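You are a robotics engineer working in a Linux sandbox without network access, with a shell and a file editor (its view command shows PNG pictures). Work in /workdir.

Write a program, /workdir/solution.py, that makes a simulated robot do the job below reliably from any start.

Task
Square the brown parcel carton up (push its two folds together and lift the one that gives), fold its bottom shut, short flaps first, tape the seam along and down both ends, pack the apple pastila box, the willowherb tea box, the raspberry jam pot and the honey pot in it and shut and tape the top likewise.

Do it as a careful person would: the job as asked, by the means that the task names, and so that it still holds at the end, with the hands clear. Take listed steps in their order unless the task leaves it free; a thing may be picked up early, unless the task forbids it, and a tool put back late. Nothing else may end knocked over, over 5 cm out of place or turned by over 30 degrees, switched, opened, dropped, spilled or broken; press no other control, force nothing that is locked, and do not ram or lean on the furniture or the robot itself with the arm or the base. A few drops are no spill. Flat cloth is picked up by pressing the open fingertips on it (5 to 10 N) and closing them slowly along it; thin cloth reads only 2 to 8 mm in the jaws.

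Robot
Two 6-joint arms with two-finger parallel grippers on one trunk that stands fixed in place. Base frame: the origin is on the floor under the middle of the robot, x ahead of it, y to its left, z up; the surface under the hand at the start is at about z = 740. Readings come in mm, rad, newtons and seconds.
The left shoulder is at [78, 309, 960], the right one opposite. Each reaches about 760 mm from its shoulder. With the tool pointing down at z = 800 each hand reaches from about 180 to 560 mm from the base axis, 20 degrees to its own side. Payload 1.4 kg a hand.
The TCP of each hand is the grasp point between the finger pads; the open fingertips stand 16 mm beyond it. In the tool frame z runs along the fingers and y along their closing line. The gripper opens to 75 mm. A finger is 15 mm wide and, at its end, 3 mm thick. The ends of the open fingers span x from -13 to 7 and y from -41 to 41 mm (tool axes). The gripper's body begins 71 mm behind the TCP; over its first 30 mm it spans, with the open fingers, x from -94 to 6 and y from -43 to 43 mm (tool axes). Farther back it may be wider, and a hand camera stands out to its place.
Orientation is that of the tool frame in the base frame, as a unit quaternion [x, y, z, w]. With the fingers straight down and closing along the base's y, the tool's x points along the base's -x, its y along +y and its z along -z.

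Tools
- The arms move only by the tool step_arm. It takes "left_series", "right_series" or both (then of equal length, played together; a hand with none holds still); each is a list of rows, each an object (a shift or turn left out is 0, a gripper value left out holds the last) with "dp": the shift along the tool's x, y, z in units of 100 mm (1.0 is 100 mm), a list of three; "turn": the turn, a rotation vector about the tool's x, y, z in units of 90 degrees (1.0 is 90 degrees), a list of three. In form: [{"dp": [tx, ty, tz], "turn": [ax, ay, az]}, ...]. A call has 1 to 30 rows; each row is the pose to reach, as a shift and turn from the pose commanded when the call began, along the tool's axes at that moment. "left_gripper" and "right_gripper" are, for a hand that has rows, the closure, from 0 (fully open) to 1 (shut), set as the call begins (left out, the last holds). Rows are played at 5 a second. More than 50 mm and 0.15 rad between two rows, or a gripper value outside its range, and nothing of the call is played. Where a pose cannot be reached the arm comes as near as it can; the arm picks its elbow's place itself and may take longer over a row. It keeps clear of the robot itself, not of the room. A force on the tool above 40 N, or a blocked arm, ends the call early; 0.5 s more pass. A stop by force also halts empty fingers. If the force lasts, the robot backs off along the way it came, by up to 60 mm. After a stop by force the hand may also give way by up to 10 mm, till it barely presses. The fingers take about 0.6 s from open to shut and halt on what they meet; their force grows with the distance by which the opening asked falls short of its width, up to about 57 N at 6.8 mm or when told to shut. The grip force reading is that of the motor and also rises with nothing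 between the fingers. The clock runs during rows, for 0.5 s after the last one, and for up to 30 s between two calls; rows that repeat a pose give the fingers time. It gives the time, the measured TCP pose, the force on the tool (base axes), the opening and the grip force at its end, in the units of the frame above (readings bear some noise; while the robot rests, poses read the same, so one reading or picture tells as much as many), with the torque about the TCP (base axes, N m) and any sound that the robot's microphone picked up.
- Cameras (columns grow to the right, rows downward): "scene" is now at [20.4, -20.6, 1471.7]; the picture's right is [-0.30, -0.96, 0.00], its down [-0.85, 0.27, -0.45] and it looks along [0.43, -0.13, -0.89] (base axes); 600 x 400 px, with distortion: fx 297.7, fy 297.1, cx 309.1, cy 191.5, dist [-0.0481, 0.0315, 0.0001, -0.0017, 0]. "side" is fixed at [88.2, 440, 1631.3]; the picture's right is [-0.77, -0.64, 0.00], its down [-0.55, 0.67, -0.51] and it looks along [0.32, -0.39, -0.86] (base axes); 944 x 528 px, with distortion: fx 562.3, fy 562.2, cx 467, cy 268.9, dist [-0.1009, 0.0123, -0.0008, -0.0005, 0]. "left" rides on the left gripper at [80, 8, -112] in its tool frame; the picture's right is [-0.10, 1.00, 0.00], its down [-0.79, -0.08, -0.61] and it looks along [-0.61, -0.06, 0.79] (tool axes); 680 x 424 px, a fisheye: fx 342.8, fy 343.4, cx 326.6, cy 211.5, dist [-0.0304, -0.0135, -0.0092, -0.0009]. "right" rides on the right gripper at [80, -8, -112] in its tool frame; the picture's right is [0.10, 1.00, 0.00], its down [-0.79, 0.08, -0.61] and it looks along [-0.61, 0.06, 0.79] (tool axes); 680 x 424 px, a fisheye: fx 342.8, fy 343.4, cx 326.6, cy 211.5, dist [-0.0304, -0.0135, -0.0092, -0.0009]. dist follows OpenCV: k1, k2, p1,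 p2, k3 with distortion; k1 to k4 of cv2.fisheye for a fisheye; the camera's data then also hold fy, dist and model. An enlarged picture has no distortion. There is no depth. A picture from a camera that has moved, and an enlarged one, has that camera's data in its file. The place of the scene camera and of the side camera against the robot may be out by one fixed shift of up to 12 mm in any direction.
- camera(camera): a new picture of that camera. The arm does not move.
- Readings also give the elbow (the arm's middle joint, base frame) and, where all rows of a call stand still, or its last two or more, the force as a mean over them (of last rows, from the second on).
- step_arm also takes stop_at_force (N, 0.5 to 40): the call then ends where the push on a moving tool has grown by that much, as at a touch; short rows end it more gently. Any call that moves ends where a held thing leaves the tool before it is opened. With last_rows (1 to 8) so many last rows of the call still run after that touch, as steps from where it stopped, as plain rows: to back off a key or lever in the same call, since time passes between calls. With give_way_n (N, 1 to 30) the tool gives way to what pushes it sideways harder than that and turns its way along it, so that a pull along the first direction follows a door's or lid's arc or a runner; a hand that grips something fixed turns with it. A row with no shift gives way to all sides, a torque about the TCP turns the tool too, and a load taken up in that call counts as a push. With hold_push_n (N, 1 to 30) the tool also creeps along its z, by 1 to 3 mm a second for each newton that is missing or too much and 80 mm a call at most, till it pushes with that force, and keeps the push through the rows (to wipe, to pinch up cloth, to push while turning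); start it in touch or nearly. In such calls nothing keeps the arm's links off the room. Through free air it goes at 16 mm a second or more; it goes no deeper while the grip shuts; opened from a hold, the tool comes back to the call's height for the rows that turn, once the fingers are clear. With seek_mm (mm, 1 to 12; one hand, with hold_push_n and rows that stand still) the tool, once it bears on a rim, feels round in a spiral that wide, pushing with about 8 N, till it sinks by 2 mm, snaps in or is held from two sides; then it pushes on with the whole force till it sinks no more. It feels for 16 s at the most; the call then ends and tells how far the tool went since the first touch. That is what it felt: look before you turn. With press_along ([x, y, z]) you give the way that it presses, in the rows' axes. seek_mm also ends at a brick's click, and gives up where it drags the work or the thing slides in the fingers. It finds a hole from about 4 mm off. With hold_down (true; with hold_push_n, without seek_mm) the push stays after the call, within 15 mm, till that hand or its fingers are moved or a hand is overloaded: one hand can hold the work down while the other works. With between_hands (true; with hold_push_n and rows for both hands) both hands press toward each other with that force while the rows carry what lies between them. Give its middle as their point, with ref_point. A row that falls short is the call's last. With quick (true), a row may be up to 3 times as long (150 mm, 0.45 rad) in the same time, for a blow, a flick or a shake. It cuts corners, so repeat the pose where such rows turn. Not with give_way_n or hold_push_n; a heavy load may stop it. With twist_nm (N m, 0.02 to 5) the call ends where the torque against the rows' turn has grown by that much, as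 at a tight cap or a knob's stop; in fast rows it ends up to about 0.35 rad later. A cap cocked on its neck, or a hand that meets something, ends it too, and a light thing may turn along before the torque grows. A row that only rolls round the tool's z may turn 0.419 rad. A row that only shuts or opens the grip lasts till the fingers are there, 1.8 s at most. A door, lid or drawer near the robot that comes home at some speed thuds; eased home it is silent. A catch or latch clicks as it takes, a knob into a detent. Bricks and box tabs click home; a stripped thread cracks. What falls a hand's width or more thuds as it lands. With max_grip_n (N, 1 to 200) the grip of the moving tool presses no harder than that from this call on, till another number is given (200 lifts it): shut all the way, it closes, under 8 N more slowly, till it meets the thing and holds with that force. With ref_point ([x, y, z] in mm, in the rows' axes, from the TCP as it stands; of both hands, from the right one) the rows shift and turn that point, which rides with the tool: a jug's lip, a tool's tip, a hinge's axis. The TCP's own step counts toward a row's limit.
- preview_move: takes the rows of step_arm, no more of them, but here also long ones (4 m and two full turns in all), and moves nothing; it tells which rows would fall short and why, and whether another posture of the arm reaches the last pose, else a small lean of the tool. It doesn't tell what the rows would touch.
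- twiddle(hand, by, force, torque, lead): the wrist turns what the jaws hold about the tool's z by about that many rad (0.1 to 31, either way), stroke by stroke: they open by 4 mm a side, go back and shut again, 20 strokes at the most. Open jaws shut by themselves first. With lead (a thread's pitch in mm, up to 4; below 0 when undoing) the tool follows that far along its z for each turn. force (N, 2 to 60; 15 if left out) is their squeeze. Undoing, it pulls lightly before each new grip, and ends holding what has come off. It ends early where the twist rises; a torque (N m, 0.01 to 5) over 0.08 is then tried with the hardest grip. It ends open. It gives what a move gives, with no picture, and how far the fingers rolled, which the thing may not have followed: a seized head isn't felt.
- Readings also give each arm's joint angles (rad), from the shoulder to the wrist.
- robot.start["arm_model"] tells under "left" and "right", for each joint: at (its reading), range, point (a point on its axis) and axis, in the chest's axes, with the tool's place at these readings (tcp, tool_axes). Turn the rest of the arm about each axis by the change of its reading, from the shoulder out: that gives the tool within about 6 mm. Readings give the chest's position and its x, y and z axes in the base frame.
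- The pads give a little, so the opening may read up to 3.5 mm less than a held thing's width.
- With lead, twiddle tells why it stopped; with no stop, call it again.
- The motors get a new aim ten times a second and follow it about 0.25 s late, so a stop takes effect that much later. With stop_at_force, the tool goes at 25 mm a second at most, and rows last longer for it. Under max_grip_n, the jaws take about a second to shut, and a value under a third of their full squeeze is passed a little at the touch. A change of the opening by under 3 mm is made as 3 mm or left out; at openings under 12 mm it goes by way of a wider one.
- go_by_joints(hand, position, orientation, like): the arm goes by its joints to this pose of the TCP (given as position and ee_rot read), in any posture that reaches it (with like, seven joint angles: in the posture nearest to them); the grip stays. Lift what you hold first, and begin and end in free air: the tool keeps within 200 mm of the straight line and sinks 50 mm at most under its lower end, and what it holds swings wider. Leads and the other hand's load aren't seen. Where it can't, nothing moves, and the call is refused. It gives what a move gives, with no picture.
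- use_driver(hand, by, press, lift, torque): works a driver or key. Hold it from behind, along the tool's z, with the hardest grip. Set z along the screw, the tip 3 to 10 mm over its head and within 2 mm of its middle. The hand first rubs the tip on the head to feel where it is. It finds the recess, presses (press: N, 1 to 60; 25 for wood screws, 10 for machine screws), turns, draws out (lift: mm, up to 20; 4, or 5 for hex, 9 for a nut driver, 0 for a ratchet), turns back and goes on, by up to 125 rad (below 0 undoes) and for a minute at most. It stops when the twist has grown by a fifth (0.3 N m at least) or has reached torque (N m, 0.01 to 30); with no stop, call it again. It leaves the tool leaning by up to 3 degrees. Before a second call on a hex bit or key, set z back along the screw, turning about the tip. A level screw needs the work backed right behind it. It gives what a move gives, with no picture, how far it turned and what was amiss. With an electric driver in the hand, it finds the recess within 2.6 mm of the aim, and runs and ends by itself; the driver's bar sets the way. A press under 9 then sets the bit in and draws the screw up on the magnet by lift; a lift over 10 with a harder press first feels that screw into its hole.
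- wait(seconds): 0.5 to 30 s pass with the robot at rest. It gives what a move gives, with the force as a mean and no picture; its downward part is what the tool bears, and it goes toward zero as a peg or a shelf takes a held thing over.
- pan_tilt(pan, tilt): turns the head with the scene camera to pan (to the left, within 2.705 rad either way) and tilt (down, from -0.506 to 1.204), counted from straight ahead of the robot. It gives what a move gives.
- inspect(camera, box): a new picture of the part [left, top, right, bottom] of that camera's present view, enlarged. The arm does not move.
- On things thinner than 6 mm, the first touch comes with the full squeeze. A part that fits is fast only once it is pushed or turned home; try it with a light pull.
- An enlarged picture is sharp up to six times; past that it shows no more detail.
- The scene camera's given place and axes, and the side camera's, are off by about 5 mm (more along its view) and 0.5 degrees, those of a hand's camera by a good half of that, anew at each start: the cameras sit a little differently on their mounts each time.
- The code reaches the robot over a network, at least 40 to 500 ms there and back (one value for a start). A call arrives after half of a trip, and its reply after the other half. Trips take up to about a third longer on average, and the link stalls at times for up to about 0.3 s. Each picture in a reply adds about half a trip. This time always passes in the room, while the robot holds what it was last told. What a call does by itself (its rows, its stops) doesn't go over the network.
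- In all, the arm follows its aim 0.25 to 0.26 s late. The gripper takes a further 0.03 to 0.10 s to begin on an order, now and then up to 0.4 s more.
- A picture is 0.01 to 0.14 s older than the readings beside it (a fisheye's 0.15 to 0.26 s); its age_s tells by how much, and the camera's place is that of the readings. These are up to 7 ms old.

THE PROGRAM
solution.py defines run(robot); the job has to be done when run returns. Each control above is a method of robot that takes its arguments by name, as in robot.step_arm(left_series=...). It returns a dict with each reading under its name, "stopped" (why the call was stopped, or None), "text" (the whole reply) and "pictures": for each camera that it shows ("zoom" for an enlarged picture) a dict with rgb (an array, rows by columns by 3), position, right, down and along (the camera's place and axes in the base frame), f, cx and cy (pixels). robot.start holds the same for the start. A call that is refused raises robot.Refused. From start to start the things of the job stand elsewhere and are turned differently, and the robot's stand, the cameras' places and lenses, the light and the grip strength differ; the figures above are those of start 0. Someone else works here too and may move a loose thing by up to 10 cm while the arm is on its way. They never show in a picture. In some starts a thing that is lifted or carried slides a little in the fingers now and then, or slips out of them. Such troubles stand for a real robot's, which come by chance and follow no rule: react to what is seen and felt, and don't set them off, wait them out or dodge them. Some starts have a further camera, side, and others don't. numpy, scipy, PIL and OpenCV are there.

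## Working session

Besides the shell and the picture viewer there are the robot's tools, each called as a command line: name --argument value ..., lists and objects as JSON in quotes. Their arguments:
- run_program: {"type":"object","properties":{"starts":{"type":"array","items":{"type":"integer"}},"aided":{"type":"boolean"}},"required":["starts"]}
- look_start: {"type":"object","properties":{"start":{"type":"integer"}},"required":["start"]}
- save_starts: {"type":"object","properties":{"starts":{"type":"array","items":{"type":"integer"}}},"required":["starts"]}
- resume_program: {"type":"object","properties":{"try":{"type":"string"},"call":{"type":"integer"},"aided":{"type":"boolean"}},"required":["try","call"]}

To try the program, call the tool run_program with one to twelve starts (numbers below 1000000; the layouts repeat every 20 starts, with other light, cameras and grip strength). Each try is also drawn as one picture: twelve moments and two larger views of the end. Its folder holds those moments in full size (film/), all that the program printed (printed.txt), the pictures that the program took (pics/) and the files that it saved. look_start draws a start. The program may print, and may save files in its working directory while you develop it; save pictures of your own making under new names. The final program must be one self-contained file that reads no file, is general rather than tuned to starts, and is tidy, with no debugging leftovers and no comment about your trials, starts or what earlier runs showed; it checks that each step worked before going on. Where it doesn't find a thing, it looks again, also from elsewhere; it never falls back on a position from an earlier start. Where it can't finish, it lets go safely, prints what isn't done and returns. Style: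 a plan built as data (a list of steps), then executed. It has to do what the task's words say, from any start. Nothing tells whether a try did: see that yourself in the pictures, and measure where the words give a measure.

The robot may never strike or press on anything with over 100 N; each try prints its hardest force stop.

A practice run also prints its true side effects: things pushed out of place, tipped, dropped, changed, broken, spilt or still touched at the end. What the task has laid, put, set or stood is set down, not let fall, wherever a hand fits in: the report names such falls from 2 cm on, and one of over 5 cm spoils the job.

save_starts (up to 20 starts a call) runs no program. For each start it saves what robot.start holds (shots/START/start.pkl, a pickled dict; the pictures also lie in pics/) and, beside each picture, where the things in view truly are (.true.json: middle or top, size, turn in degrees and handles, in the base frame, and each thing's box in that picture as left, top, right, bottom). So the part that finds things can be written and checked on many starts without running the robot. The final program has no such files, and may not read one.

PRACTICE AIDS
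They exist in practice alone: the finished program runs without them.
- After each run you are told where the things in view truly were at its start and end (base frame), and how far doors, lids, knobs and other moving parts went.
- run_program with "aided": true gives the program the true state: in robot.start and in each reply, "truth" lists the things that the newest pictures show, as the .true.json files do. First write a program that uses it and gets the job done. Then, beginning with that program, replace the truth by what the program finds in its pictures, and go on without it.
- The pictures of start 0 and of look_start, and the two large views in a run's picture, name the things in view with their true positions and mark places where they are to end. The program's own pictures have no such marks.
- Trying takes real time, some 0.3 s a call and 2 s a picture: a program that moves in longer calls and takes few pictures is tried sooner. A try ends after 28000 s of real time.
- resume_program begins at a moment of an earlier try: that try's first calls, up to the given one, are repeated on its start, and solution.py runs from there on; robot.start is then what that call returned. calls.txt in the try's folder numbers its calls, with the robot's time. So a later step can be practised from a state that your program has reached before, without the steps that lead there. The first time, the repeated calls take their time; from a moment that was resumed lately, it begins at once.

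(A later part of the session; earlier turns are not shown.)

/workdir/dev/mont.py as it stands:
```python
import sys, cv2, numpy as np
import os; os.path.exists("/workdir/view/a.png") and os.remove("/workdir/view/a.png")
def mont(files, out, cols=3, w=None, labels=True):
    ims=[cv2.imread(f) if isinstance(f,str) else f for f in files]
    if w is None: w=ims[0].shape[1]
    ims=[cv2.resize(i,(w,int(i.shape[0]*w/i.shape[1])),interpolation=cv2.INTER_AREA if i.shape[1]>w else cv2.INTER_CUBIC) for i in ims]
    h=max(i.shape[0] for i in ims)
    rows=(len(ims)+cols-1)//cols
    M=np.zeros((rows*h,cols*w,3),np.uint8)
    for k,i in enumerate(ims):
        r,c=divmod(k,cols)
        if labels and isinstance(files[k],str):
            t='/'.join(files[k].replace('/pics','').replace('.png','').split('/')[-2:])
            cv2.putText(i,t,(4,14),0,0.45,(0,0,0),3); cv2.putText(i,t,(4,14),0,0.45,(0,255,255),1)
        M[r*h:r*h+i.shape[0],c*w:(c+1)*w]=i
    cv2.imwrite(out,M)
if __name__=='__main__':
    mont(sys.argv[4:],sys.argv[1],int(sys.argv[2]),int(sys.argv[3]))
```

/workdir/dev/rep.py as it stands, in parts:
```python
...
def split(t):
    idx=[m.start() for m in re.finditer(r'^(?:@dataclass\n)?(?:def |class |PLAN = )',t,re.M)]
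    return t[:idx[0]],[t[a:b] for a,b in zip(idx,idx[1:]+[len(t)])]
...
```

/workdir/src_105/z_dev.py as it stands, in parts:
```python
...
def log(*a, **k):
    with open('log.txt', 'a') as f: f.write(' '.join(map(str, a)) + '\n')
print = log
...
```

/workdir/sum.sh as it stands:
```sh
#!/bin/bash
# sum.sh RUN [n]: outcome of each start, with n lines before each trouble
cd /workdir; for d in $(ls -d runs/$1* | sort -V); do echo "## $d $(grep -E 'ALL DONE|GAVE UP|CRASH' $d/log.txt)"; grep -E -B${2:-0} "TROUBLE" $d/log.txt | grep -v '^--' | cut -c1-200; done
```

run_program --starts '[50,51,52,53,54,55,56,57,58,59]' --aided true

```text
start 50: the program ran to its end; ended at 990 s after 447 calls; force stops 0; side effects: none; picture: runs/108_start50/film.png
truly, at the start (base frame, mm): brown parcel carton middle [439.0, -137.0, 742.0], turned -79.0 degrees; apple pastila box middle [507.0, 97.0, 765.0], turned -80.0 degrees; brown parcel carton inside top [396.0, -146.0, 813.0], turned -79.0 degrees; willowherb tea box middle [590.0, 111.0, 783.0], turned -80.0 degrees; raspberry jam pot middle [413.0, 125.0, 785.0], turned -80.0 degrees; honey pot middle [428.0, 39.0, 785.0], turned -80.0 degrees; brown parcel carton front bottom flap middle [355.0, -154.0, 742.0], turned to 0.0 degrees (shut 90.0, open 0.0); brown parcel carton left bottom flap middle [353.0, -124.0, 748.0], turned to 0.0 degrees (shut 90.0, open 0.0); brown parcel carton back bottom flap middle [382.0, -291.0, 751.0], turned to 0.0 degrees (shut 90.0, open 0.0); brown parcel carton left wall middle [434.0, -107.0, 748.0], turned to 2.0 degrees (shut 90.0, open 0.0); brown parcel carton back wall middle [467.0, -274.0, 751.0], turned to 178.0 degrees (shut 90.0, open 0.0);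 parcel goods board middle [500.0, 95.0, 744.0], turned -80.0 degrees; brown parcel carton left top flap middle [514.0, -91.0, 748.0], turned to 0.0 degrees (shut 90.0, open 0.0); brown parcel carton front top flap middle [524.0, -120.0, 742.0], turned to 0.0 degrees (shut 90.0, open 0.0); brown parcel carton back top flap middle [551.0, -257.0, 751.0], turned to 0.0 degrees (shut 90.0, open 0.0); red tape gun middle [475.0, -558.0, 769.0], turned 8.0 degrees
truly, at the end (base frame, mm): brown parcel carton middle [513.0, -181.0, 792.0], turned -89.0 degrees; apple pastila box middle [406.0, -138.0, 765.0], turned -90.0 degrees; brown parcel carton inside top [441.0, -182.0, 748.0], turned -89.0 degrees; willowherb tea box middle [466.0, -125.0, 782.0], turned -95.0 degrees; raspberry jam pot middle [413.0, -243.0, 784.0], turned -56.0 degrees; honey pot middle [474.0, -237.0, 784.0], turned 124.0 degrees; radio tuning knob middle [391.0, -803.0, 946.0], turned to 0.0 degrees (shut 0.0, open 270.0); radio volume knob middle [438.0, -803.0, 946.0], turned to 0.0 degrees (shut 0.0, open 270.0); red tape gun middle [484.0, -565.0, 769.0], turned 7.0 degrees; radio middle [490.0, -854.0, 986.0], turned 180.0 degrees; brown parcel carton right wall middle [442.0, -284.0, 792.0], turned to 89.9 degrees (shut 90.0, open 0.0); brown parcel carton right top flap middle [442.0, -248.0, 839.0], turned to 90.0 degrees (shut 90.0, open 0.0)
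truly, parts that move: brown parcel carton front bottom flap turns from 90 (shut) to 0 (open) degrees: 0 at the start, -1.6 to 90.3 on the way, 90 at the end; brown parcel carton left bottom flap turns from 90 (shut) to 0 (open) degrees: 0 at the start, -1.4 to 103.7 on the way, 89.7 at the end; brown parcel carton back bottom flap turns from 90 (shut) to 0 (open) degrees: 0 at the start, -3.3 to 90.3 on the way, 90 at the end; brown parcel carton left wall turns from 90 (shut) to 0 (open) degrees: 2 at the start, 2 to 135 on the way, 89.9 at the end; brown parcel carton back wall turns from 90 (shut) to 0 (open) degrees: 178 at the start, 45 to 178 on the way, 90.1 at the end; brown parcel carton left top flap turns from 90 (shut) to 0 (open) degrees: 0 at the start, -0.7 to 104.8 on the way, 90 at the end; brown parcel carton front top flap turns from 90 (shut) to 0 (open) degrees: 0 at the start, -2.7 to 90.1 on the way, 90.1 at the end; brown parcel carton back top flap turns from 90 (shut) to 0 (open) degrees: 0 at the start, -1.4 to 90.4 on the way, 90.3 at the end

start 51: the program ran to its end; ended at 993 s after 458 calls; force stops 0; side effects: none; picture: runs/108_start51/film.png
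truly, at the start (base frame, mm): brown parcel carton middle [467.0, -141.0, 742.0], turned -90.0 degrees; apple pastila box middle [506.0, 104.0, 765.0], turned -118.0 degrees; brown parcel carton inside top [423.0, -141.0, 813.0], turned -90.0 degrees; willowherb tea box middle [580.0, 65.0, 783.0], turned -118.0 degrees; raspberry jam pot middle [449.0, 184.0, 785.0], turned -118.0 degrees; honey pot middle [408.0, 107.0, 785.0], turned -118.0 degrees; brown parcel carton left bottom flap middle [385.0, -111.0, 748.0], turned to 0.0 degrees (shut 90.0, open 0.0); brown parcel carton front bottom flap middle [381.0, -142.0, 742.0], turned to 0.0 degrees (shut 90.0, open 0.0); brown parcel carton left wall middle [467.0, -111.0, 748.0], turned to 2.0 degrees (shut 90.0, open 0.0); brown parcel carton back bottom flap middle [381.0, -281.0, 751.0], turned to 0.0 degrees (shut 90.0, open 0.0); brown parcel carton right bottom flap middle [385.0, -312.0, 744.0], turned to -0.0 degrees (shut 90.0, open 0.0); brown parcel carton back wall middle [468.0, -281.0, 751.0], turned to 178.0 degrees (shut 90.0, open 0.0); brown parcel carton left top flap middle [550.0, -111.0, 748.0], turned to 0.0 degrees (shut 90.0, open 0.0); brown parcel carton right wall middle [468.0, -312.0, 744.0], turned to 2.0 degrees (shut 90.0, open 0.0); brown parcel carton front top flap middle [554.0, -141.0, 742.0], turned to 0.0 degrees (shut 90.0, open 0.0); brown parcel carton back top flap middle [554.0, -281.0, 751.0], turned to 0.0 degrees (shut 90.0, open 0.0)
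truly, at the end (base frame, mm): brown parcel carton middle [510.0, -181.0, 792.0], turned -91.0 degrees; apple pastila box middle [405.0, -136.0, 765.0], turned -92.0 degrees; brown parcel carton inside top [438.0, -180.0, 748.0], turned -91.0 degrees; willowherb tea box middle [476.0, -129.0, 782.0], turned -89.0 degrees; raspberry jam pot middle [402.0, -239.0, 784.0], turned -102.0 degrees; honey pot middle [471.0, -237.0, 784.0], turned 78.0 degrees; radio tuning knob middle [392.0, -802.0, 946.0], turned to 0.0 degrees (shut 0.0, open 270.0); red tape gun middle [471.0, -585.0, 769.0], turned -2.0 degrees; radio middle [490.0, -854.0, 986.0], turned -180.0 degrees; brown parcel carton right wall middle [437.0, -282.0, 792.0], turned to 89.8 degrees (shut 90.0, open 0.0); brown parcel carton right top flap middle [437.0, -247.0, 839.0], turned to 90.0 degrees (shut 90.0, open 0.0)
truly, parts that move: brown parcel carton left bottom flap turns from 90 (shut) to 0 (open) degrees: 0 at the start, -0.8 to 103.2 on the way, 89.7 at the end; brown parcel carton front bottom flap turns from 90 (shut) to 0 (open) degrees: 0 at the start, 0 to 90.3 on the way, 90 at the end; brown parcel carton left wall turns from 90 (shut) to 0 (open) degrees: 2 at the start, 2 to 135 on the way, 89.8 at the end; brown parcel carton back bottom flap turns from 90 (shut) to 0 (open) degrees: 0 at the start, -4.1 to 90.3 on the way, 90 at the end; brown parcel carton right bottom flap turns from 90 (shut) to 0 (open) degrees: -0 at the start, -0 to 111.8 on the way, 89.7 at the end; brown parcel carton back wall turns from 90 (shut) to 0 (open) degrees: 178 at the start, 45 to 178 on the way, 90.2 at the end; brown parcel carton left top flap turns from 90 (shut) to 0 (open) degrees: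 0 at the start, -0.1 to 104.3 on the way, 90 at the end; brown parcel carton right wall turns from 90 (shut) to 0 (open) degrees: 2 at the start, 2 to 135 on the way, 89.8 at the end

start 52: the program ran to its end; ended at 1028 s after 443 calls; force stops 0; side effects: none; picture: runs/108_start52/film.png
truly, at the start (base frame, mm): brown parcel carton middle [465.0, -168.0, 742.0], turned -107.0 degrees; apple pastila box middle [497.0, 122.0, 765.0], turned -86.0 degrees; brown parcel carton inside top [423.0, -155.0, 813.0], turned -107.0 degrees; willowherb tea box middle [581.0, 128.0, 783.0], turned -86.0 degrees; raspberry jam pot middle [406.0, 160.0, 785.0], turned -86.0 degrees; honey pot middle [412.0, 72.0, 785.0], turned -86.0 degrees; brown parcel carton left bottom flap middle [395.0, -115.0, 748.0], turned to 0.0 degrees (shut 90.0, open 0.0); brown parcel carton front bottom flap middle [383.0, -142.0, 742.0], turned to 0.0 degrees (shut 90.0, open 0.0); brown parcel carton back bottom flap middle [342.0, -276.0, 751.0], turned to 0.0 degrees (shut 90.0, open 0.0); brown parcel carton left wall middle [474.0, -139.0, 748.0], turned to 2.0 degrees (shut 90.0, open 0.0); brown parcel carton right bottom flap middle [337.0, -306.0, 744.0], turned to -0.0 degrees (shut 90.0, open 0.0); brown parcel carton back wall middle [424.0, -301.0, 751.0], turned to 178.0 degrees (shut 90.0, open 0.0); brown parcel carton right wall middle [415.0, -330.0, 744.0], turned to 2.0 degrees (shut 90.0, open 0.0); brown parcel carton left top flap middle [553.0, -163.0, 748.0], turned to 0.0 degrees (shut 90.0, open 0.0); brown parcel carton front top flap middle [548.0, -193.0, 742.0], turned to 0.0 degrees (shut 90.0, open 0.0); brown parcel carton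 back top flap middle [507.0, -327.0, 751.0], turned to 0.0 degrees (shut 90.0, open 0.0)
truly, at the end (base frame, mm): brown parcel carton middle [506.0, -182.0, 792.0], turned -91.0 degrees; apple pastila box middle [401.0, -136.0, 765.0], turned -91.0 degrees; brown parcel carton inside top [434.0, -181.0, 748.0], turned -91.0 degrees; willowherb tea box middle [468.0, -121.0, 782.0], turned -91.0 degrees; raspberry jam pot middle [399.0, -239.0, 784.0], turned -69.0 degrees; honey pot middle [471.0, -238.0, 784.0], turned 114.0 degrees; radio tuning knob middle [391.0, -803.0, 946.0], turned to 0.0 degrees (shut 0.0, open 270.0); red tape gun middle [493.0, -568.0, 769.0], turned 4.0 degrees; radio middle [490.0, -854.0, 986.0], turned 180.0 degrees; brown parcel carton right wall middle [433.0, -283.0, 792.0], turned to 89.9 degrees (shut 90.0, open 0.0); brown parcel carton right top flap middle [434.0, -247.0, 839.0], turned to 90.0 degrees (shut 90.0, open 0.0)
truly, parts that move: brown parcel carton left bottom flap turns from 90 (shut) to 0 (open) degrees: 0 at the start, -0.2 to 106.9 on the way, 89.7 at the end; brown parcel carton front bottom flap turns from 90 (shut) to 0 (open) degrees: 0 at the start, 0 to 90.3 on the way, 90 at the end; brown parcel carton back bottom flap turns from 90 (shut) to 0 (open) degrees: 0 at the start, -3.2 to 90.3 on the way, 90 at the end; brown parcel carton left wall turns from 90 (shut) to 0 (open) degrees: 2 at the start, 2 to 135 on the way, 89.9 at the end; brown parcel carton right bottom flap turns from 90 (shut) to 0 (open) degrees: -0 at the start, -0 to 107.4 on the way, 89.7 at the end; brown parcel carton back wall turns from 90 (shut) to 0 (open) degrees: 178 at the start, 45 to 178 on the way, 90.1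 at the end; brown parcel carton right wall turns from 90 (shut) to 0 (open) degrees: 2 at the start, 2 to 135 on the way, 89.9 at the end; brown parcel carton left top flap turns from 90 (shut) to 0 (open) degrees: 0 at the start, 0 to 105.1 on the way, 90 at the end

start 53: the program ran to its end; ended at 1006 s after 449 calls; force stops 0; side effects: none; picture: runs/108_start53/film.png
truly, at the start (base frame, mm): brown parcel carton middle [415.0, -167.0, 742.0], turned -106.0 degrees; apple pastila box middle [527.0, 127.0, 765.0], turned -81.0 degrees; brown parcel carton inside top [372.0, -155.0, 813.0], turned -106.0 degrees; willowherb tea box middle [609.0, 141.0, 783.0], turned -81.0 degrees; raspberry jam pot middle [433.0, 156.0, 785.0], turned -81.0 degrees; honey pot middle [447.0, 69.0, 785.0], turned -81.0 degrees; brown parcel carton left bottom flap middle [344.0, -116.0, 748.0], turned to 0.0 degrees (shut 90.0, open 0.0); brown parcel carton front bottom flap middle [332.0, -143.0, 742.0], turned to 0.0 degrees (shut 90.0, open 0.0); brown parcel carton back bottom flap middle [293.0, -278.0, 751.0], turned to 0.0 degrees (shut 90.0, open 0.0); brown parcel carton left wall middle [423.0, -138.0, 748.0], turned to 2.0 degrees (shut 90.0, open 0.0); brown parcel carton right bottom flap middle [289.0, -308.0, 744.0], turned to -0.0 degrees (shut 90.0, open 0.0); brown parcel carton back wall middle [376.0, -302.0, 751.0], turned to 178.0 degrees (shut 90.0, open 0.0); brown parcel carton right wall middle [368.0, -331.0, 744.0], turned to 2.0 degrees (shut 90.0, open 0.0); brown parcel carton left top flap middle [502.0, -161.0, 748.0], turned to 0.0 degrees (shut 90.0, open 0.0); brown parcel carton front top flap middle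 [498.0, -191.0, 742.0], turned to 0.0 degrees (shut 90.0, open 0.0); brown parcel carton back top flap middle [459.0, -325.0, 751.0], turned to 0.0 degrees (shut 90.0, open 0.0)
truly, at the end (base frame, mm): brown parcel carton middle [508.0, -180.0, 792.0], turned -88.0 degrees; apple pastila box middle [400.0, -138.0, 765.0], turned -89.0 degrees; brown parcel carton inside top [436.0, -182.0, 748.0], turned -88.0 degrees; willowherb tea box middle [460.0, -127.0, 782.0], turned -94.0 degrees; raspberry jam pot middle [407.0, -242.0, 784.0], turned -57.0 degrees; honey pot middle [464.0, -238.0, 784.0], turned 123.0 degrees; radio tuning knob middle [391.0, -803.0, 946.0], turned to 0.0 degrees (shut 0.0, open 270.0); radio volume knob middle [438.0, -803.0, 946.0], turned to 0.0 degrees (shut 0.0, open 270.0); red tape gun middle [453.0, -565.0, 769.0], turned -14.0 degrees; radio middle [490.0, -854.0, 986.0], turned 180.0 degrees; brown parcel carton right wall middle [438.0, -284.0, 792.0], turned to 89.9 degrees (shut 90.0, open 0.0); brown parcel carton right top flap middle [438.0, -248.0, 839.0], turned to 90.0 degrees (shut 90.0, open 0.0)
truly, parts that move: brown parcel carton left bottom flap turns from 90 (shut) to 0 (open) degrees: 0 at the start, -0.5 to 107.2 on the way, 89.7 at the end; brown parcel carton front bottom flap turns from 90 (shut) to 0 (open) degrees: 0 at the start, -0.1 to 90.3 on the way, 90 at the end; brown parcel carton back bottom flap turns from 90 (shut) to 0 (open) degrees: 0 at the start, -4.3 to 90.3 on the way, 90 at the end; brown parcel carton left wall turns from 90 (shut) to 0 (open) degrees: 2 at the start, 2 to 135 on the way, 89.9 at the end; brown parcel carton right bottom flap turns from 90 (shut) to 0 (open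) degrees: -0 at the start, -0 to 111.9 on the way, 89.7 at the end; brown parcel carton back wall turns from 90 (shut) to 0 (open) degrees: 178 at the start, 45 to 178 on the way, 90.1 at the end; brown parcel carton right wall turns from 90 (shut) to 0 (open) degrees: 2 at the start, 2 to 135 on the way, 89.9 at the end; brown parcel carton left top flap turns from 90 (shut) to 0 (open) degrees: 0 at the start, -0.3 to 106.3 on the way, 90 at the end

start 54: the program ran to its end; ended at 941 s after 461 calls; force stops 0; side effects: none; picture: runs/108_start54/film.png
truly, at the start (base frame, mm): brown parcel carton middle [421.0, -172.0, 742.0], turned -96.0 degrees; apple pastila box middle [510.0, 96.0, 765.0], turned -111.0 degrees; brown parcel carton inside top [377.0, -168.0, 813.0], turned -96.0 degrees; willowherb tea box middle [588.0, 65.0, 783.0], turned -111.0 degrees; raspberry jam pot middle [444.0, 169.0, 785.0], turned -111.0 degrees; honey pot middle [412.0, 87.0, 785.0], turned -111.0 degrees; brown parcel carton left bottom flap middle [342.0, -134.0, 748.0], turned to 0.0 degrees (shut 90.0, open 0.0); brown parcel carton front bottom flap middle [335.0, -164.0, 742.0], turned to 0.0 degrees (shut 90.0, open 0.0); brown parcel carton left wall middle [424.0, -142.0, 748.0], turned to 2.0 degrees (shut 90.0, open 0.0); brown parcel carton back bottom flap middle [322.0, -303.0, 751.0], turned to 0.0 degrees (shut 90.0, open 0.0); brown parcel carton back wall middle [408.0, -312.0, 751.0], turned to 178.0 degrees (shut 90.0, open 0.0); brown parcel carton left top flap middle [506.0, -150.0, 748.0], turned to 0.0 degrees (shut 90.0, open 0.0); brown parcel carton front top flap middle [507.0, -181.0, 742.0], turned to 0.0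 degrees (shut 90.0, open 0.0); brown parcel carton back top flap middle [494.0, -320.0, 751.0], turned to 0.0 degrees (shut 90.0, open 0.0); brown parcel carton right top flap middle [487.0, -349.0, 744.0], turned to -0.0 degrees (shut 90.0, open 0.0); parcel goods board middle [503.0, 99.0, 744.0], turned -111.0 degrees
truly, at the end (base frame, mm): brown parcel carton middle [517.0, -186.0, 792.0], turned -91.0 degrees; apple pastila box middle [416.0, -139.0, 765.0], turned -93.0 degrees; brown parcel carton inside top [445.0, -184.0, 748.0], turned -91.0 degrees; willowherb tea box middle [480.0, -136.0, 782.0], turned -92.0 degrees; raspberry jam pot middle [414.0, -250.0, 784.0], turned -95.0 degrees; honey pot middle [475.0, -243.0, 784.0], turned 84.0 degrees; radio tuning knob middle [392.0, -802.0, 946.0], turned to 0.0 degrees (shut 0.0, open 270.0); red tape gun middle [449.0, -593.0, 769.0], turned 10.0 degrees; radio middle [490.0, -854.0, 986.0], turned -180.0 degrees; brown parcel carton right wall middle [443.0, -286.0, 792.0], turned to 89.8 degrees (shut 90.0, open 0.0); brown parcel carton right top flap middle [444.0, -250.0, 839.0], turned to 90.0 degrees (shut 90.0, open 0.0)
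truly, parts that move: brown parcel carton left bottom flap turns from 90 (shut) to 0 (open) degrees: 0 at the start, -0.9 to 105.6 on the way, 89.7 at the end; brown parcel carton front bottom flap turns from 90 (shut) to 0 (open) degrees: 0 at the start, -1.4 to 90.3 on the way, 90 at the end; brown parcel carton left wall turns from 90 (shut) to 0 (open) degrees: 2 at the start, 2 to 135 on the way, 89.8 at the end; brown parcel carton back bottom flap turns from 90 (shut) to 0 (open) degrees: 0 at the start, -2.4 to 90.1 on the way, 90 at the end; brown parcel carton back wall turns from 90 (shut) to 0 (open) degrees: 178 at the start, 45 to 178 on the way, 90.2 at the end; brown parcel carton left top flap turns from 90 (shut) to 0 (open) degrees: 0 at the start, -0.3 to 105.9 on the way, 90 at the end; brown parcel carton front top flap turns from 90 (shut) to 0 (open) degrees: 0 at the start, -1.4 to 90.3 on the way, 90.3 at the end; brown parcel carton back top flap turns from 90 (shut) to 0 (open) degrees: 0 at the start, -1.4 to 90.3 on the way, 90.3 at the end

start 55: the program ran to its end; ended at 957 s after 456 calls; force stops 0; side effects: none; picture: runs/108_start55/film.png
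truly, at the start (base frame, mm): brown parcel carton middle [459.0, -185.0, 742.0], turned -82.0 degrees; apple pastila box middle [519.0, 133.0, 765.0], turned -93.0 degrees; brown parcel carton inside top [415.0, -191.0, 813.0], turned -82.0 degrees; willowherb tea box middle [603.0, 128.0, 783.0], turned -93.0 degrees; raspberry jam pot middle [433.0, 181.0, 785.0], turned -93.0 degrees; honey pot middle [429.0, 93.0, 785.0], turned -93.0 degrees; brown parcel carton left bottom flap middle [373.0, -167.0, 748.0], turned to 0.0 degrees (shut 90.0, open 0.0); brown parcel carton front bottom flap middle [374.0, -197.0, 742.0], turned to 0.0 degrees (shut 90.0, open 0.0); brown parcel carton left wall middle [455.0, -155.0, 748.0], turned to 2.0 degrees (shut 90.0, open 0.0); brown parcel carton back bottom flap middle [393.0, -336.0, 751.0], turned to 0.0 degrees (shut 90.0, open 0.0); brown parcel carton right bottom flap middle [401.0, -365.0, 744.0], turned to -0.0 degrees (shut 90.0, open 0.0); brown parcel carton left top flap middle [536.0, -144.0, 748.0], turned to 0.0 degrees (shut 90.0, open 0.0); brown parcel carton back wall middle [479.0, -324.0, 751.0], turned to 178.0 degrees (shut 90.0, open 0.0); brown parcel carton front top flap middle [545.0, -173.0, 742.0], turned to 0.0 degrees (shut 90.0, open 0.0); brown parcel carton right wall middle [483.0, -354.0, 744.0], turned to 2.0 degrees (shut 90.0, open 0.0); brown parcel carton back top flap middle [564.0, -312.0, 751.0], turned to 0.0 degrees (shut 90.0, open 0.0)
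truly, at the end (base frame, mm): brown parcel carton middle [507.0, -186.0, 792.0], turned -88.0 degrees; apple pastila box middle [400.0, -145.0, 765.0], turned -87.0 degrees; brown parcel carton inside top [435.0, -188.0, 748.0], turned -88.0 degrees; willowherb tea box middle [464.0, -136.0, 782.0], turned -89.0 degrees; raspberry jam pot middle [403.0, -246.0, 784.0], turned -76.0 degrees; honey pot middle [470.0, -244.0, 784.0], turned 104.0 degrees; radio tuning knob middle [391.0, -803.0, 946.0], turned to 0.0 degrees (shut 0.0, open 270.0); radio volume knob middle [438.0, -803.0, 946.0], turned to 0.0 degrees (shut 0.0, open 270.0); red tape gun middle [476.0, -563.0, 769.0], turned 4.0 degrees; radio middle [490.0, -854.0, 986.0], turned 180.0 degrees; brown parcel carton right wall middle [439.0, -290.0, 792.0], turned to 90.0 degrees (shut 90.0, open 0.0); brown parcel carton right top flap middle [438.0, -254.0, 839.0], turned to 90.0 degrees (shut 90.0, open 0.0)
truly, parts that move: brown parcel carton left bottom flap turns from 90 (shut) to 0 (open) degrees: 0 at the start, -1.1 to 103.7 on the way, 89.7 at the end; brown parcel carton front bottom flap turns from 90 (shut) to 0 (open) degrees: 0 at the start, -0.2 to 90.3 on the way, 90 at the end; brown parcel carton left wall turns from 90 (shut) to 0 (open) degrees: 2 at the start, 2 to 135 on the way, 90 at the end; brown parcel carton back bottom flap turns from 90 (shut) to 0 (open) degrees: 0 at the start, -3.4 to 90.3 on the way, 90 at the end; brown parcel carton right bottom flap turns from 90 (shut) to 0 (open) degrees: -0 at the start, -0 to 113.1 on the way, 89.7 at the end; brown parcel carton left top flap turns from 90 (shut) to 0 (open) degrees: 0 at the start, 0 to 104.6 on the way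, 90 at the end; brown parcel carton back wall turns from 90 (shut) to 0 (open) degrees: 178 at the start, 45 to 178 on the way, 90 at the end; brown parcel carton front top flap turns from 90 (shut) to 0 (open) degrees: 0 at the start, -2 to 90.2 on the way, 90.2 at the end

start 56: the program ran to its end; ended at 992 s after 460 calls; force stops 0; side effects: none; picture: runs/108_start56/film.png
truly, at the start (base frame, mm): brown parcel carton middle [418.0, -167.0, 742.0], turned -98.0 degrees; apple pastila box middle [489.0, 128.0, 765.0], turned -94.0 degrees; brown parcel carton inside top [374.0, -162.0, 813.0], turned -98.0 degrees; willowherb tea box middle [573.0, 122.0, 783.0], turned -94.0 degrees; raspberry jam pot middle [404.0, 178.0, 785.0], turned -94.0 degrees; honey pot middle [398.0, 90.0, 785.0], turned -94.0 degrees; brown parcel carton back bottom flap middle [314.0, -295.0, 751.0], turned to 0.0 degrees (shut 90.0, open 0.0); brown parcel carton front bottom flap middle [332.0, -156.0, 742.0], turned to 0.0 degrees (shut 90.0, open 0.0); brown parcel carton left bottom flap middle [340.0, -127.0, 748.0], turned to 0.0 degrees (shut 90.0, open 0.0); brown parcel carton back wall middle [400.0, -306.0, 751.0], turned to 178.0 degrees (shut 90.0, open 0.0); brown parcel carton left wall middle [422.0, -138.0, 748.0], turned to 2.0 degrees (shut 90.0, open 0.0); brown parcel carton back top flap middle [485.0, -317.0, 751.0], turned to 0.0 degrees (shut 90.0, open 0.0); brown parcel carton front top flap middle [503.0, -179.0, 742.0], turned to 0.0 degrees (shut 90.0, open 0.0); brown parcel carton left top flap middle [504.0, -148.0, 748.0], turned to 0.0 degrees (shut 90.0, open 0.0); brown parcel carton right top flap middle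 [477.0, -347.0, 744.0], turned to -0.0 degrees (shut 90.0, open 0.0); parcel goods board middle [481.0, 128.0, 744.0], turned -94.0 degrees
truly, at the end (base frame, mm): brown parcel carton middle [510.0, -185.0, 792.0], turned -89.0 degrees; apple pastila box middle [406.0, -141.0, 765.0], turned -91.0 degrees; brown parcel carton inside top [438.0, -186.0, 748.0], turned -89.0 degrees; willowherb tea box middle [464.0, -125.0, 782.0], turned -92.0 degrees; raspberry jam pot middle [403.0, -241.0, 784.0], turned -77.0 degrees; honey pot middle [473.0, -241.0, 784.0], turned 103.0 degrees; radio tuning knob middle [391.0, -803.0, 946.0], turned to 0.0 degrees (shut 0.0, open 270.0); red tape gun middle [488.0, -552.0, 769.0], turned -26.0 degrees; radio middle [490.0, -854.0, 986.0], turned 180.0 degrees; brown parcel carton right wall middle [439.0, -287.0, 792.0], turned to 89.9 degrees (shut 90.0, open 0.0); brown parcel carton right top flap middle [439.0, -252.0, 839.0], turned to 90.0 degrees (shut 90.0, open 0.0)
truly, parts that move: brown parcel carton back bottom flap turns from 90 (shut) to 0 (open) degrees: 0 at the start, -4.5 to 90.3 on the way, 90 at the end; brown parcel carton front bottom flap turns from 90 (shut) to 0 (open) degrees: 0 at the start, -0.4 to 90.3 on the way, 90 at the end; brown parcel carton left bottom flap turns from 90 (shut) to 0 (open) degrees: 0 at the start, -1.6 to 103.7 on the way, 89.7 at the end; brown parcel carton back wall turns from 90 (shut) to 0 (open) degrees: 178 at the start, 45 to 178 on the way, 90.1 at the end; brown parcel carton left wall turns from 90 (shut) to 0 (open) degrees: 2 at the start, 2 to 135 on the way, 89.9 at the end; brown parcel carton back top flap turns from 90 (shut) to 0 (open) degrees: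 0 at the start, -0.9 to 90.3 on the way, 90.3 at the end; brown parcel carton front top flap turns from 90 (shut) to 0 (open) degrees: 0 at the start, -2.2 to 90.3 on the way, 90.3 at the end; brown parcel carton left top flap turns from 90 (shut) to 0 (open) degrees: 0 at the start, -3 to 106.7 on the way, 90 at the end

start 57: the program ran to its end; ended at 540 s after 277 calls; force stops 0; side effects: none; picture: runs/108_start57/film.png
truly, at the start (base frame, mm): brown parcel carton middle [422.0, -179.0, 742.0], turned -71.0 degrees; apple pastila box middle [528.0, 114.0, 765.0], turned -119.0 degrees; brown parcel carton inside top [380.0, -194.0, 813.0], turned -71.0 degrees; willowherb tea box middle [602.0, 74.0, 783.0], turned -119.0 degrees; raspberry jam pot middle [472.0, 195.0, 785.0], turned -119.0 degrees; honey pot middle [430.0, 118.0, 785.0], turned -119.0 degrees; brown parcel carton left bottom flap middle [334.0, -178.0, 748.0], turned to 0.0 degrees (shut 90.0, open 0.0); brown parcel carton front bottom flap middle [341.0, -208.0, 742.0], turned to 0.0 degrees (shut 90.0, open 0.0); brown parcel carton left wall middle [412.0, -151.0, 748.0], turned to 2.0 degrees (shut 90.0, open 0.0); brown parcel carton back bottom flap middle [387.0, -340.0, 751.0], turned to 0.0 degrees (shut 90.0, open 0.0); brown parcel carton back wall middle [468.0, -311.0, 751.0], turned to 178.0 degrees (shut 90.0, open 0.0); brown parcel carton left top flap middle [490.0, -124.0, 748.0], turned to 0.0 degrees (shut 90.0, open 0.0); brown parcel carton front top flap middle [504.0, -151.0, 742.0], turned to 0.0 degrees (shut 90.0, open 0.0); brown parcel carton back top flap middle [550.0, -283.0, 751.0], turned to 0.0 degrees (shut 90.0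, open 0.0); red tape gun middle [452.0, -572.0, 769.0], turned -2.0 degrees
truly, at the end (base frame, mm): brown parcel carton middle [422.0, -179.0, 742.0], turned -71.0 degrees; apple pastila box middle [528.0, 114.0, 765.0], turned -119.0 degrees; brown parcel carton inside top [380.0, -194.0, 813.0], turned -71.0 degrees; willowherb tea box middle [602.0, 74.0, 783.0], turned -119.0 degrees; raspberry jam pot middle [472.0, 195.0, 785.0], turned -119.0 degrees; honey pot middle [430.0, 118.0, 785.0], turned -119.0 degrees; radio tuning knob middle [391.0, -803.0, 946.0], turned to 0.0 degrees (shut 0.0, open 270.0); radio volume knob middle [438.0, -803.0, 946.0], turned to 0.0 degrees (shut 0.0, open 270.0); red tape gun middle [452.0, -572.0, 769.0], turned -2.0 degrees; brown parcel carton right bottom flap middle [400.0, -367.0, 744.0], turned to -0.0 degrees (shut 90.0, open 0.0); brown parcel carton back bottom flap middle [387.0, -340.0, 751.0], turned to 0.0 degrees (shut 90.0, open 0.0); radio middle [490.0, -854.0, 986.0], turned 180.0 degrees; brown parcel carton back wall middle [468.0, -311.0, 751.0], turned to 178.0 degrees (shut 90.0, open 0.0)
truly, parts that move: brown parcel carton left bottom flap turns from 90 (shut) to 0 (open) degrees: 0 at the start, 0 to 0 on the way, 0 at the end; brown parcel carton front bottom flap turns from 90 (shut) to 0 (open) degrees: 0 at the start, 0 to 0 on the way, 0 at the end; brown parcel carton left wall turns from 90 (shut) to 0 (open) degrees: 2 at the start, 2 to 2 on the way, 2 at the end; brown parcel carton back bottom flap turns from 90 (shut) to 0 (open) degrees: 0 at the start, 0 to 0 on the way, 0 at the end; brown parcel carton back wall turns from 90 (shut) to 0 (open) degrees: 178 at the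 start, 178 to 178 on the way, 178 at the end; brown parcel carton left top flap turns from 90 (shut) to 0 (open) degrees: 0 at the start, 0 to 0 on the way, 0 at the end; brown parcel carton front top flap turns from 90 (shut) to 0 (open) degrees: 0 at the start, 0 to 0 on the way, 0 at the end; brown parcel carton back top flap turns from 90 (shut) to 0 (open) degrees: 0 at the start, 0 to 0 on the way, 0 at the end

start 58: the program ran to its end; ended at 936 s after 470 calls; force stops 0; side effects: none; picture: runs/108_start58/film.png
truly, at the start (base frame, mm): brown parcel carton middle [459.0, -155.0, 742.0], turned -79.0 degrees; apple pastila box middle [487.0, 106.0, 765.0], turned -91.0 degrees; brown parcel carton inside top [415.0, -164.0, 813.0], turned -79.0 degrees; willowherb tea box middle [571.0, 105.0, 783.0], turned -91.0 degrees; raspberry jam pot middle [400.0, 152.0, 785.0], turned -91.0 degrees; honey pot middle [398.0, 64.0, 785.0], turned -91.0 degrees; brown parcel carton left bottom flap middle [372.0, -141.0, 748.0], turned to 0.0 degrees (shut 90.0, open 0.0); brown parcel carton front bottom flap middle [374.0, -172.0, 742.0], turned to 0.0 degrees (shut 90.0, open 0.0); brown parcel carton back bottom flap middle [401.0, -309.0, 751.0], turned to 0.0 degrees (shut 90.0, open 0.0); brown parcel carton left wall middle [453.0, -125.0, 748.0], turned to 2.0 degrees (shut 90.0, open 0.0); brown parcel carton back wall middle [485.0, -292.0, 751.0], turned to 178.0 degrees (shut 90.0, open 0.0); brown parcel carton left top flap middle [534.0, -110.0, 748.0], turned to 0.0 degrees (shut 90.0, open 0.0); brown parcel carton front top flap middle [543.0, -138.0, 742.0], turned to 0.0 degrees (shut 90.0, open 0.0); brown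 parcel carton back top flap middle [570.0, -276.0, 751.0], turned to 0.0 degrees (shut 90.0, open 0.0); parcel goods board middle [479.0, 107.0, 744.0], turned -91.0 degrees
truly, at the end (base frame, mm): brown parcel carton middle [522.0, -195.0, 792.0], turned -94.0 degrees; apple pastila box middle [422.0, -148.0, 765.0], turned -95.0 degrees; brown parcel carton inside top [450.0, -190.0, 748.0], turned -94.0 degrees; willowherb tea box middle [480.0, -138.0, 782.0], turned -98.0 degrees; raspberry jam pot middle [414.0, -243.0, 784.0], turned -78.0 degrees; honey pot middle [478.0, -249.0, 784.0], turned 105.0 degrees; radio tuning knob middle [391.0, -803.0, 946.0], turned to 0.0 degrees (shut 0.0, open 270.0); red tape gun middle [480.0, -561.0, 769.0], turned 6.0 degrees; radio middle [490.0, -854.0, 986.0], turned 180.0 degrees; brown parcel carton right wall middle [443.0, -291.0, 792.0], turned to 89.9 degrees (shut 90.0, open 0.0); brown parcel carton right top flap middle [446.0, -256.0, 839.0], turned to 90.0 degrees (shut 90.0, open 0.0)
truly, parts that move: brown parcel carton left bottom flap turns from 90 (shut) to 0 (open) degrees: 0 at the start, -0.5 to 104.4 on the way, 89.7 at the end; brown parcel carton front bottom flap turns from 90 (shut) to 0 (open) degrees: 0 at the start, -0.5 to 90.3 on the way, 90 at the end; brown parcel carton back bottom flap turns from 90 (shut) to 0 (open) degrees: 0 at the start, -3.1 to 90.3 on the way, 90 at the end; brown parcel carton left wall turns from 90 (shut) to 0 (open) degrees: 2 at the start, 2 to 135 on the way, 89.9 at the end; brown parcel carton back wall turns from 90 (shut) to 0 (open) degrees: 178 at the start, 45 to 178 on the way, 90.1 at the end; brown parcel carton left top flap turns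 from 90 (shut) to 0 (open) degrees: 0 at the start, 0 to 106 on the way, 90 at the end; brown parcel carton front top flap turns from 90 (shut) to 0 (open) degrees: 0 at the start, -2.6 to 90.3 on the way, 90.3 at the end; brown parcel carton back top flap turns from 90 (shut) to 0 (open) degrees: 0 at the start, -1.5 to 90.3 on the way, 90.3 at the end

start 59: the program ran to its end; ended at 1001 s after 457 calls; force stops 0; side effects: none; picture: runs/108_start59/film.png
truly, at the start (base frame, mm): brown parcel carton middle [420.0, -174.0, 742.0], turned -100.0 degrees; apple pastila box middle [506.0, 99.0, 765.0], turned -68.0 degrees; brown parcel carton inside top [376.0, -166.0, 813.0], turned -100.0 degrees; willowherb tea box middle [583.0, 131.0, 783.0], turned -68.0 degrees; raspberry jam pot middle [408.0, 106.0, 785.0], turned -68.0 degrees; honey pot middle [441.0, 25.0, 785.0], turned -68.0 degrees; brown parcel carton left bottom flap middle [344.0, -130.0, 748.0], turned to 0.0 degrees (shut 90.0, open 0.0); brown parcel carton front bottom flap middle [335.0, -159.0, 742.0], turned to 0.0 degrees (shut 90.0, open 0.0); brown parcel carton left wall middle [425.0, -145.0, 748.0], turned to 2.0 degrees (shut 90.0, open 0.0); brown parcel carton back bottom flap middle [310.0, -297.0, 751.0], turned to 0.0 degrees (shut 90.0, open 0.0); brown parcel carton right bottom flap middle [309.0, -327.0, 744.0], turned to -0.0 degrees (shut 90.0, open 0.0); brown parcel carton back wall middle [395.0, -312.0, 751.0], turned to 178.0 degrees (shut 90.0, open 0.0); brown parcel carton left top flap middle [506.0, -159.0, 748.0], turned to 0.0 degrees (shut 90.0, open 0.0); brown parcel carton front top flap middle [505.0, -189.0, 742.0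], turned to 0.0 degrees (shut 90.0, open 0.0); brown parcel carton right wall middle [390.0, -342.0, 744.0], turned to 2.0 degrees (shut 90.0, open 0.0); brown parcel carton back top flap middle [480.0, -327.0, 751.0], turned to 0.0 degrees (shut 90.0, open 0.0)
truly, at the end (base frame, mm): brown parcel carton middle [512.0, -186.0, 792.0], turned -90.0 degrees; apple pastila box middle [404.0, -141.0, 765.0], turned -89.0 degrees; brown parcel carton inside top [440.0, -186.0, 748.0], turned -90.0 degrees; willowherb tea box middle [472.0, -124.0, 782.0], turned -89.0 degrees; raspberry jam pot middle [406.0, -241.0, 784.0], turned -52.0 degrees; honey pot middle [482.0, -242.0, 784.0], turned 132.0 degrees; radio tuning knob middle [392.0, -802.0, 946.0], turned to 0.0 degrees (shut 0.0, open 270.0); radio volume knob middle [438.0, -802.0, 946.0], turned to 0.0 degrees (shut 0.0, open 270.0); red tape gun middle [492.0, -582.0, 769.0], turned -20.0 degrees; radio middle [490.0, -854.0, 986.0], turned -180.0 degrees; brown parcel carton right wall middle [440.0, -288.0, 792.0], turned to 89.8 degrees (shut 90.0, open 0.0); brown parcel carton right top flap middle [440.0, -252.0, 839.0], turned to 90.0 degrees (shut 90.0, open 0.0)
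truly, parts that move: brown parcel carton left bottom flap turns from 90 (shut) to 0 (open) degrees: 0 at the start, -0.9 to 105.7 on the way, 89.7 at the end; brown parcel carton front bottom flap turns from 90 (shut) to 0 (open) degrees: 0 at the start, -1.2 to 90.3 on the way, 90 at the end; brown parcel carton left wall turns from 90 (shut) to 0 (open) degrees: 2 at the start, 2 to 135 on the way, 89.8 at the end; brown parcel carton back bottom flap turns from 90 (shut) to 0 (open) degrees: 0 at the start, -5.7 to 90.3 on the way, 90 at the end; brown parcel carton right bottom flap turns from 90 (shut) to 0 (open) degrees: -0 at the start, -0 to 109.7 on the way, 89.7 at the end; brown parcel carton back wall turns from 90 (shut) to 0 (open) degrees: 178 at the start, 45 to 178 on the way, 90.2 at the end; brown parcel carton left top flap turns from 90 (shut) to 0 (open) degrees: 0 at the start, 0 to 105.8 on the way, 90 at the end; brown parcel carton front top flap turns from 90 (shut) to 0 (open) degrees: 0 at the start, -3.2 to 90.3 on the way, 90.3 at the end
```

```bash
cd /workdir && ./sum.sh 108 1
```

```text
## runs/108_start50 === 48 @445 ALL DONE t=986
## runs/108_start51 === 48 @456 ALL DONE t=989
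## runs/108_start52 === 48 @441 ALL DONE t=1024
## runs/108_start53 === 48 @447 ALL DONE t=1002
## runs/108_start54 === 48 @459 ALL DONE t=938
## runs/108_start55 === 48 @454 ALL DONE t=953
## runs/108_start56 === 48 @458 ALL DONE t=987
## runs/108_start57 GAVE UP
[44] . see carton (425,-173,19) err(3,6,0) k2 f(0,0,0,0) 1.0/0.81
TROUBLE look round: the pictures of the flat carton do not agree
[90] . see carton (425,-173,19) err(3,6,0) k2 f(0,0,0,0) 1.0/0.80
TROUBLE look round: the pictures of the flat carton do not agree
[136] . see carton (425,-173,19) err(3,6,0) k2 f(0,0,0,0) 1.0/0.81
TROUBLE look round: the pictures of the flat carton do not agree
[182] . see carton (425,-173,19) err(3,6,0) k2 f(0,0,0,0) 1.0/0.80
TROUBLE look round: the pictures of the flat carton do not agree
[228] . see carton (425,-173,19) err(3,6,0) k2 f(0,0,0,0) 1.0/0.81
TROUBLE look round: the pictures of the flat carton do not agree
[274] . see carton (425,-173,19) err(3,6,0) k2 f(0,0,0,1) 1.0/0.76 1.0/0.76
TROUBLE look round: the pictures of the flat carton do not agree
## runs/108_start58 === 48 @468 ALL DONE t=933
## runs/108_start59 === 48 @455 ALL DONE t=997
```

```bash
cd /workdir; python3 dev/mont.py view/a.png 5 290 $(ls runs/108_start57/v0[0-4]*.png | sed -n 1,20p); ls dev | tr '\n' ' '
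```

```text
clear.py drop.py dry.py dry2.py ds.py e1.py e10.py e11.py e12.py e13.py e14.py e15.py e16.py e17.py e18.py e19.py e2.py e20.py e21.py e22.py e23.py e24.py e25.py e26.py e27.py e28.py e29.py e3.py e30.py e4.py e5.py e6.py e7.py e8.py e9.py ed.py errs.py expo.py gen1.py gen2.py gen3.py grip.py grip2.py grip3.py h1.py held.py ident.py ident2.py k.py kin.py kin2.py lib0.py mont.py moved.py rep.py roller.py selfcol.py sim.py tapes.py tr.py v.py v1.py v2.py v3.py v4.py v5.py v6.py v7.py v8.py v9.py vis0.py x1.py x2.py x3.py x4.py 
```

View /workdir/view/a.png

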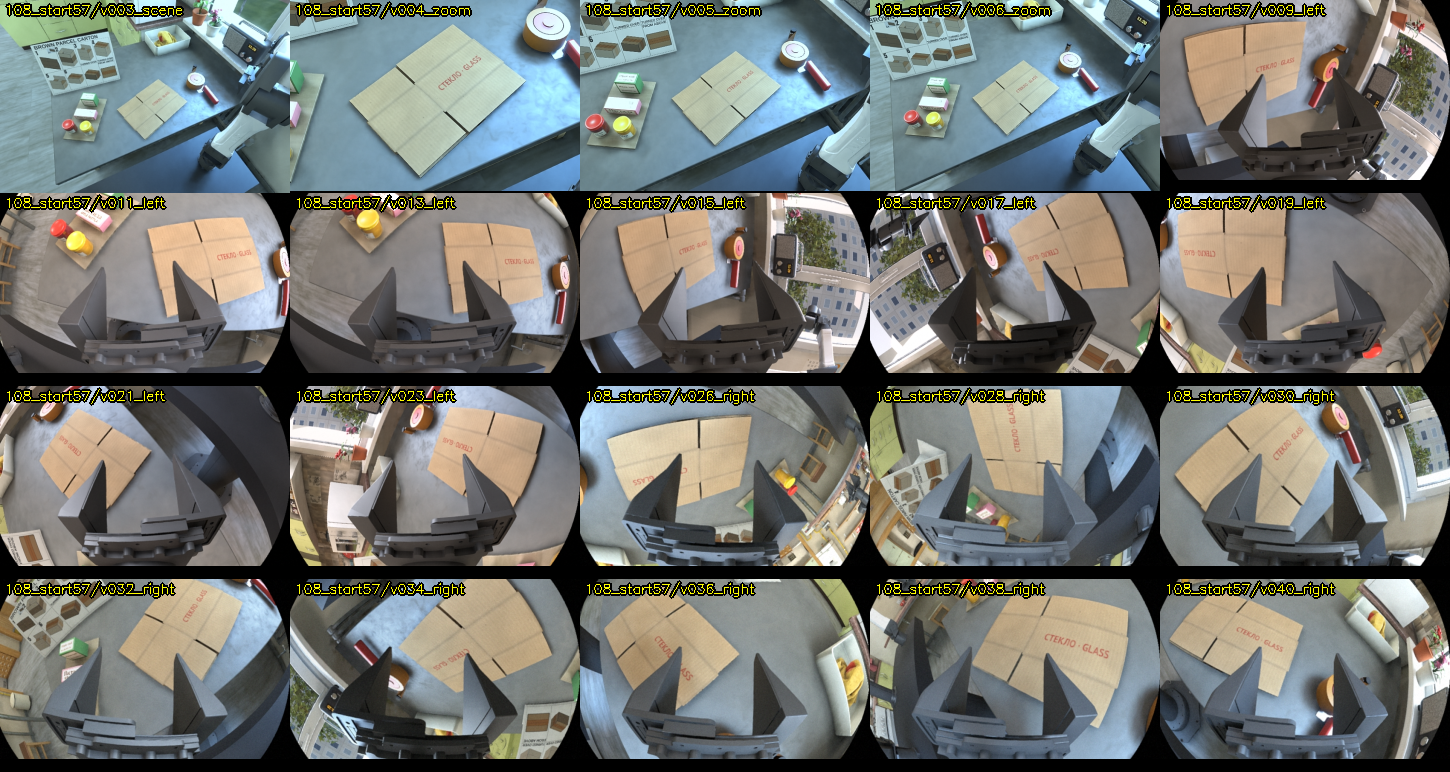

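save_starts --starts '[2000,2001,2002,2003,2004,2005,2006,2007,2008,2009,2010,2011,2012,2013,2014,2015,2016,2017,2018,57]'

```text
shots/2000: start.pkl, pics/000_scene.true.json, pics/000_right.true.json, pics/000_left.true.json, pics/000_side.true.json
shots/2001: start.pkl, pics/000_scene.true.json, pics/000_right.true.json, pics/000_left.true.json, pics/000_side.true.json
shots/2002: start.pkl, pics/000_scene.true.json, pics/000_right.true.json, pics/000_left.true.json, pics/000_side.true.json
shots/2003: start.pkl, pics/000_scene.true.json, pics/000_right.true.json, pics/000_left.true.json, pics/000_side.true.json
shots/2004: start.pkl, pics/000_scene.true.json, pics/000_right.true.json, pics/000_left.true.json, pics/000_side.true.json
shots/2005: start.pkl, pics/000_scene.true.json, pics/000_right.true.json, pics/000_left.true.json, pics/000_side.true.json
shots/2006: start.pkl, pics/000_scene.true.json, pics/000_right.true.json, pics/000_left.true.json, pics/000_side.true.json
shots/2007: start.pkl, pics/000_scene.true.json, pics/000_right.true.json, pics/000_left.true.json, pics/000_side.true.json
shots/2008: start.pkl, pics/000_scene.true.json, pics/000_right.true.json, pics/000_left.true.json, pics/000_side.true.json
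shots/2009: start.pkl, pics/000_scene.true.json, pics/000_right.true.json, pics/000_left.true.json, pics/000_side.true.json
shots/2010: start.pkl, pics/000_scene.true.json, pics/000_right.true.json, pics/000_left.true.json, pics/000_side.true.json
shots/2011: start.pkl, pics/000_scene.true.json, pics/000_right.true.json, pics/000_left.true.json, pics/000_side.true.json
shots/2012: start.pkl, pics/000_scene.true.json, pics/000_right.true.json, pics/000_left.true.json, pics/000_side.true.json
shots/2013: start.pkl, pics/000_scene.true.json, pics/000_right.true.json, pics/000_left.true.json, pics/000_side.true.json
shots/2014: start.pkl, pics/000_scene.true.json, pics/000_right.true.json, pics/000_left.true.json, pics/000_side.true.json
shots/2015: start.pkl, pics/000_scene.true.json, pics/000_right.true.json, pics/000_left.true.json, pics/000_side.true.json
shots/2016: start.pkl, pics/000_scene.true.json, pics/000_right.true.json, pics/000_left.true.json, pics/000_side.true.json
shots/2017: start.pkl, pics/000_scene.true.json, pics/000_right.true.json, pics/000_left.true.json, pics/000_side.true.json
shots/2018: start.pkl, pics/000_scene.true.json, pics/000_right.true.json, pics/000_left.true.json, pics/000_side.true.json
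shots/57: start.pkl, pics/000_scene.true.json, pics/000_right.true.json, pics/000_left.true.json, pics/000_side.true.json
```

```bash
cd /workdir && cat dev/expo.py; df -h . | tail -1; du -sh shots runs; cat > dev/cast.py <<'E'
"""colour statistics of the overview and survey pictures of all runs"""
import glob,cv2,numpy as np,re
seen={}
for d in sorted(glob.glob('/workdir/runs/*')):
    s=int(d.split('start')[-1].split('_')[0])
    if int(d.split('/')[-1][:3])<71: continue
    f=sorted(glob.glob(d+'/v00?_scene.png'))
    if f and len(glob.glob(d+'/v0[0-5]?_left.png'))>=8: seen[s]=d
def st(fs):
    p=np.vstack([cv2.imread(f)[::5,::5,::-1].reshape(-1,3) for f in fs]).astype(float); p=p[(p[:,1]>50)&(p.max(1)<250)]
    return np.median(np.log(p[:,0]+1)-np.log(p[:,1]+1)),np.median(np.log(p[:,2]+1)-np.log(p[:,1]+1)),np.median(p[:,1])/100
R=np.array([[s,*st(glob.glob(d+'/v00?_scene.png')[:1]),*st(sorted(glob.glob(d+'/v0[0-5]?_left.png'))[:8]),*st(sorted(glob.glob(d+'/v0[0-5]?_right.png'))[:8])] for s,d in sorted(seen.items())])
np.set_printoptions(precision=2,suppress=True,linewidth=200)
print(len(R)); print(np.percentile(R[:,1:],[0,3,16,50,84,97,100],axis=0)); print(R[R[:,0]==57],R[R[:,0]==21])
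E
python3 dev/cast.py
```

```text
import cv2,glob,numpy as np,os,sys
for s in sorted(map(int,os.listdir('shots'))):
    if len(sys.argv)>1 and s<int(sys.argv[1]): continue
    o=f'{s:5d}'
    for c in ('scene','left','right','side'):
        im=cv2.imread(f'shots/{s}/pics/000_{c}.png')
        o+= f' {c[0]}{int(np.median(im[...,1])):4d}/{int(100*(im.min(2)>245).mean()):2d}' if im is not None else '        '
    print(o)
/dev/vda        252G  9.3G   72G  12% /
453M	shots
7.3G	runs
51
[[-0.21 -0.12  1.03 -0.14 -0.11  1.12 -0.07 -0.12  1.16]
 [-0.07 -0.12  1.1  -0.09 -0.1   1.21 -0.07 -0.1   1.22]
 [-0.04 -0.09  1.24 -0.05 -0.07  1.3  -0.05 -0.06  1.32]
 [-0.02 -0.06  1.35 -0.02 -0.03  1.37 -0.03 -0.03  1.39]
 [ 0.02 -0.02  1.49  0.02  0.01  1.46 -0.01  0.01  1.47]
 [ 0.04 -0.    1.64  0.05  0.03  1.52  0.03  0.04  1.52]
 [ 0.06  0.04  1.71  0.06  0.09  1.6   0.06  0.08  1.57]]
[[57.   -0.21  0.04  1.49  0.04 -0.03  1.33 -0.04 -0.02  1.41]] [[21.   -0.01 -0.06  1.26 -0.08  0.01  1.37 -0.06  0.01  1.57]]
```

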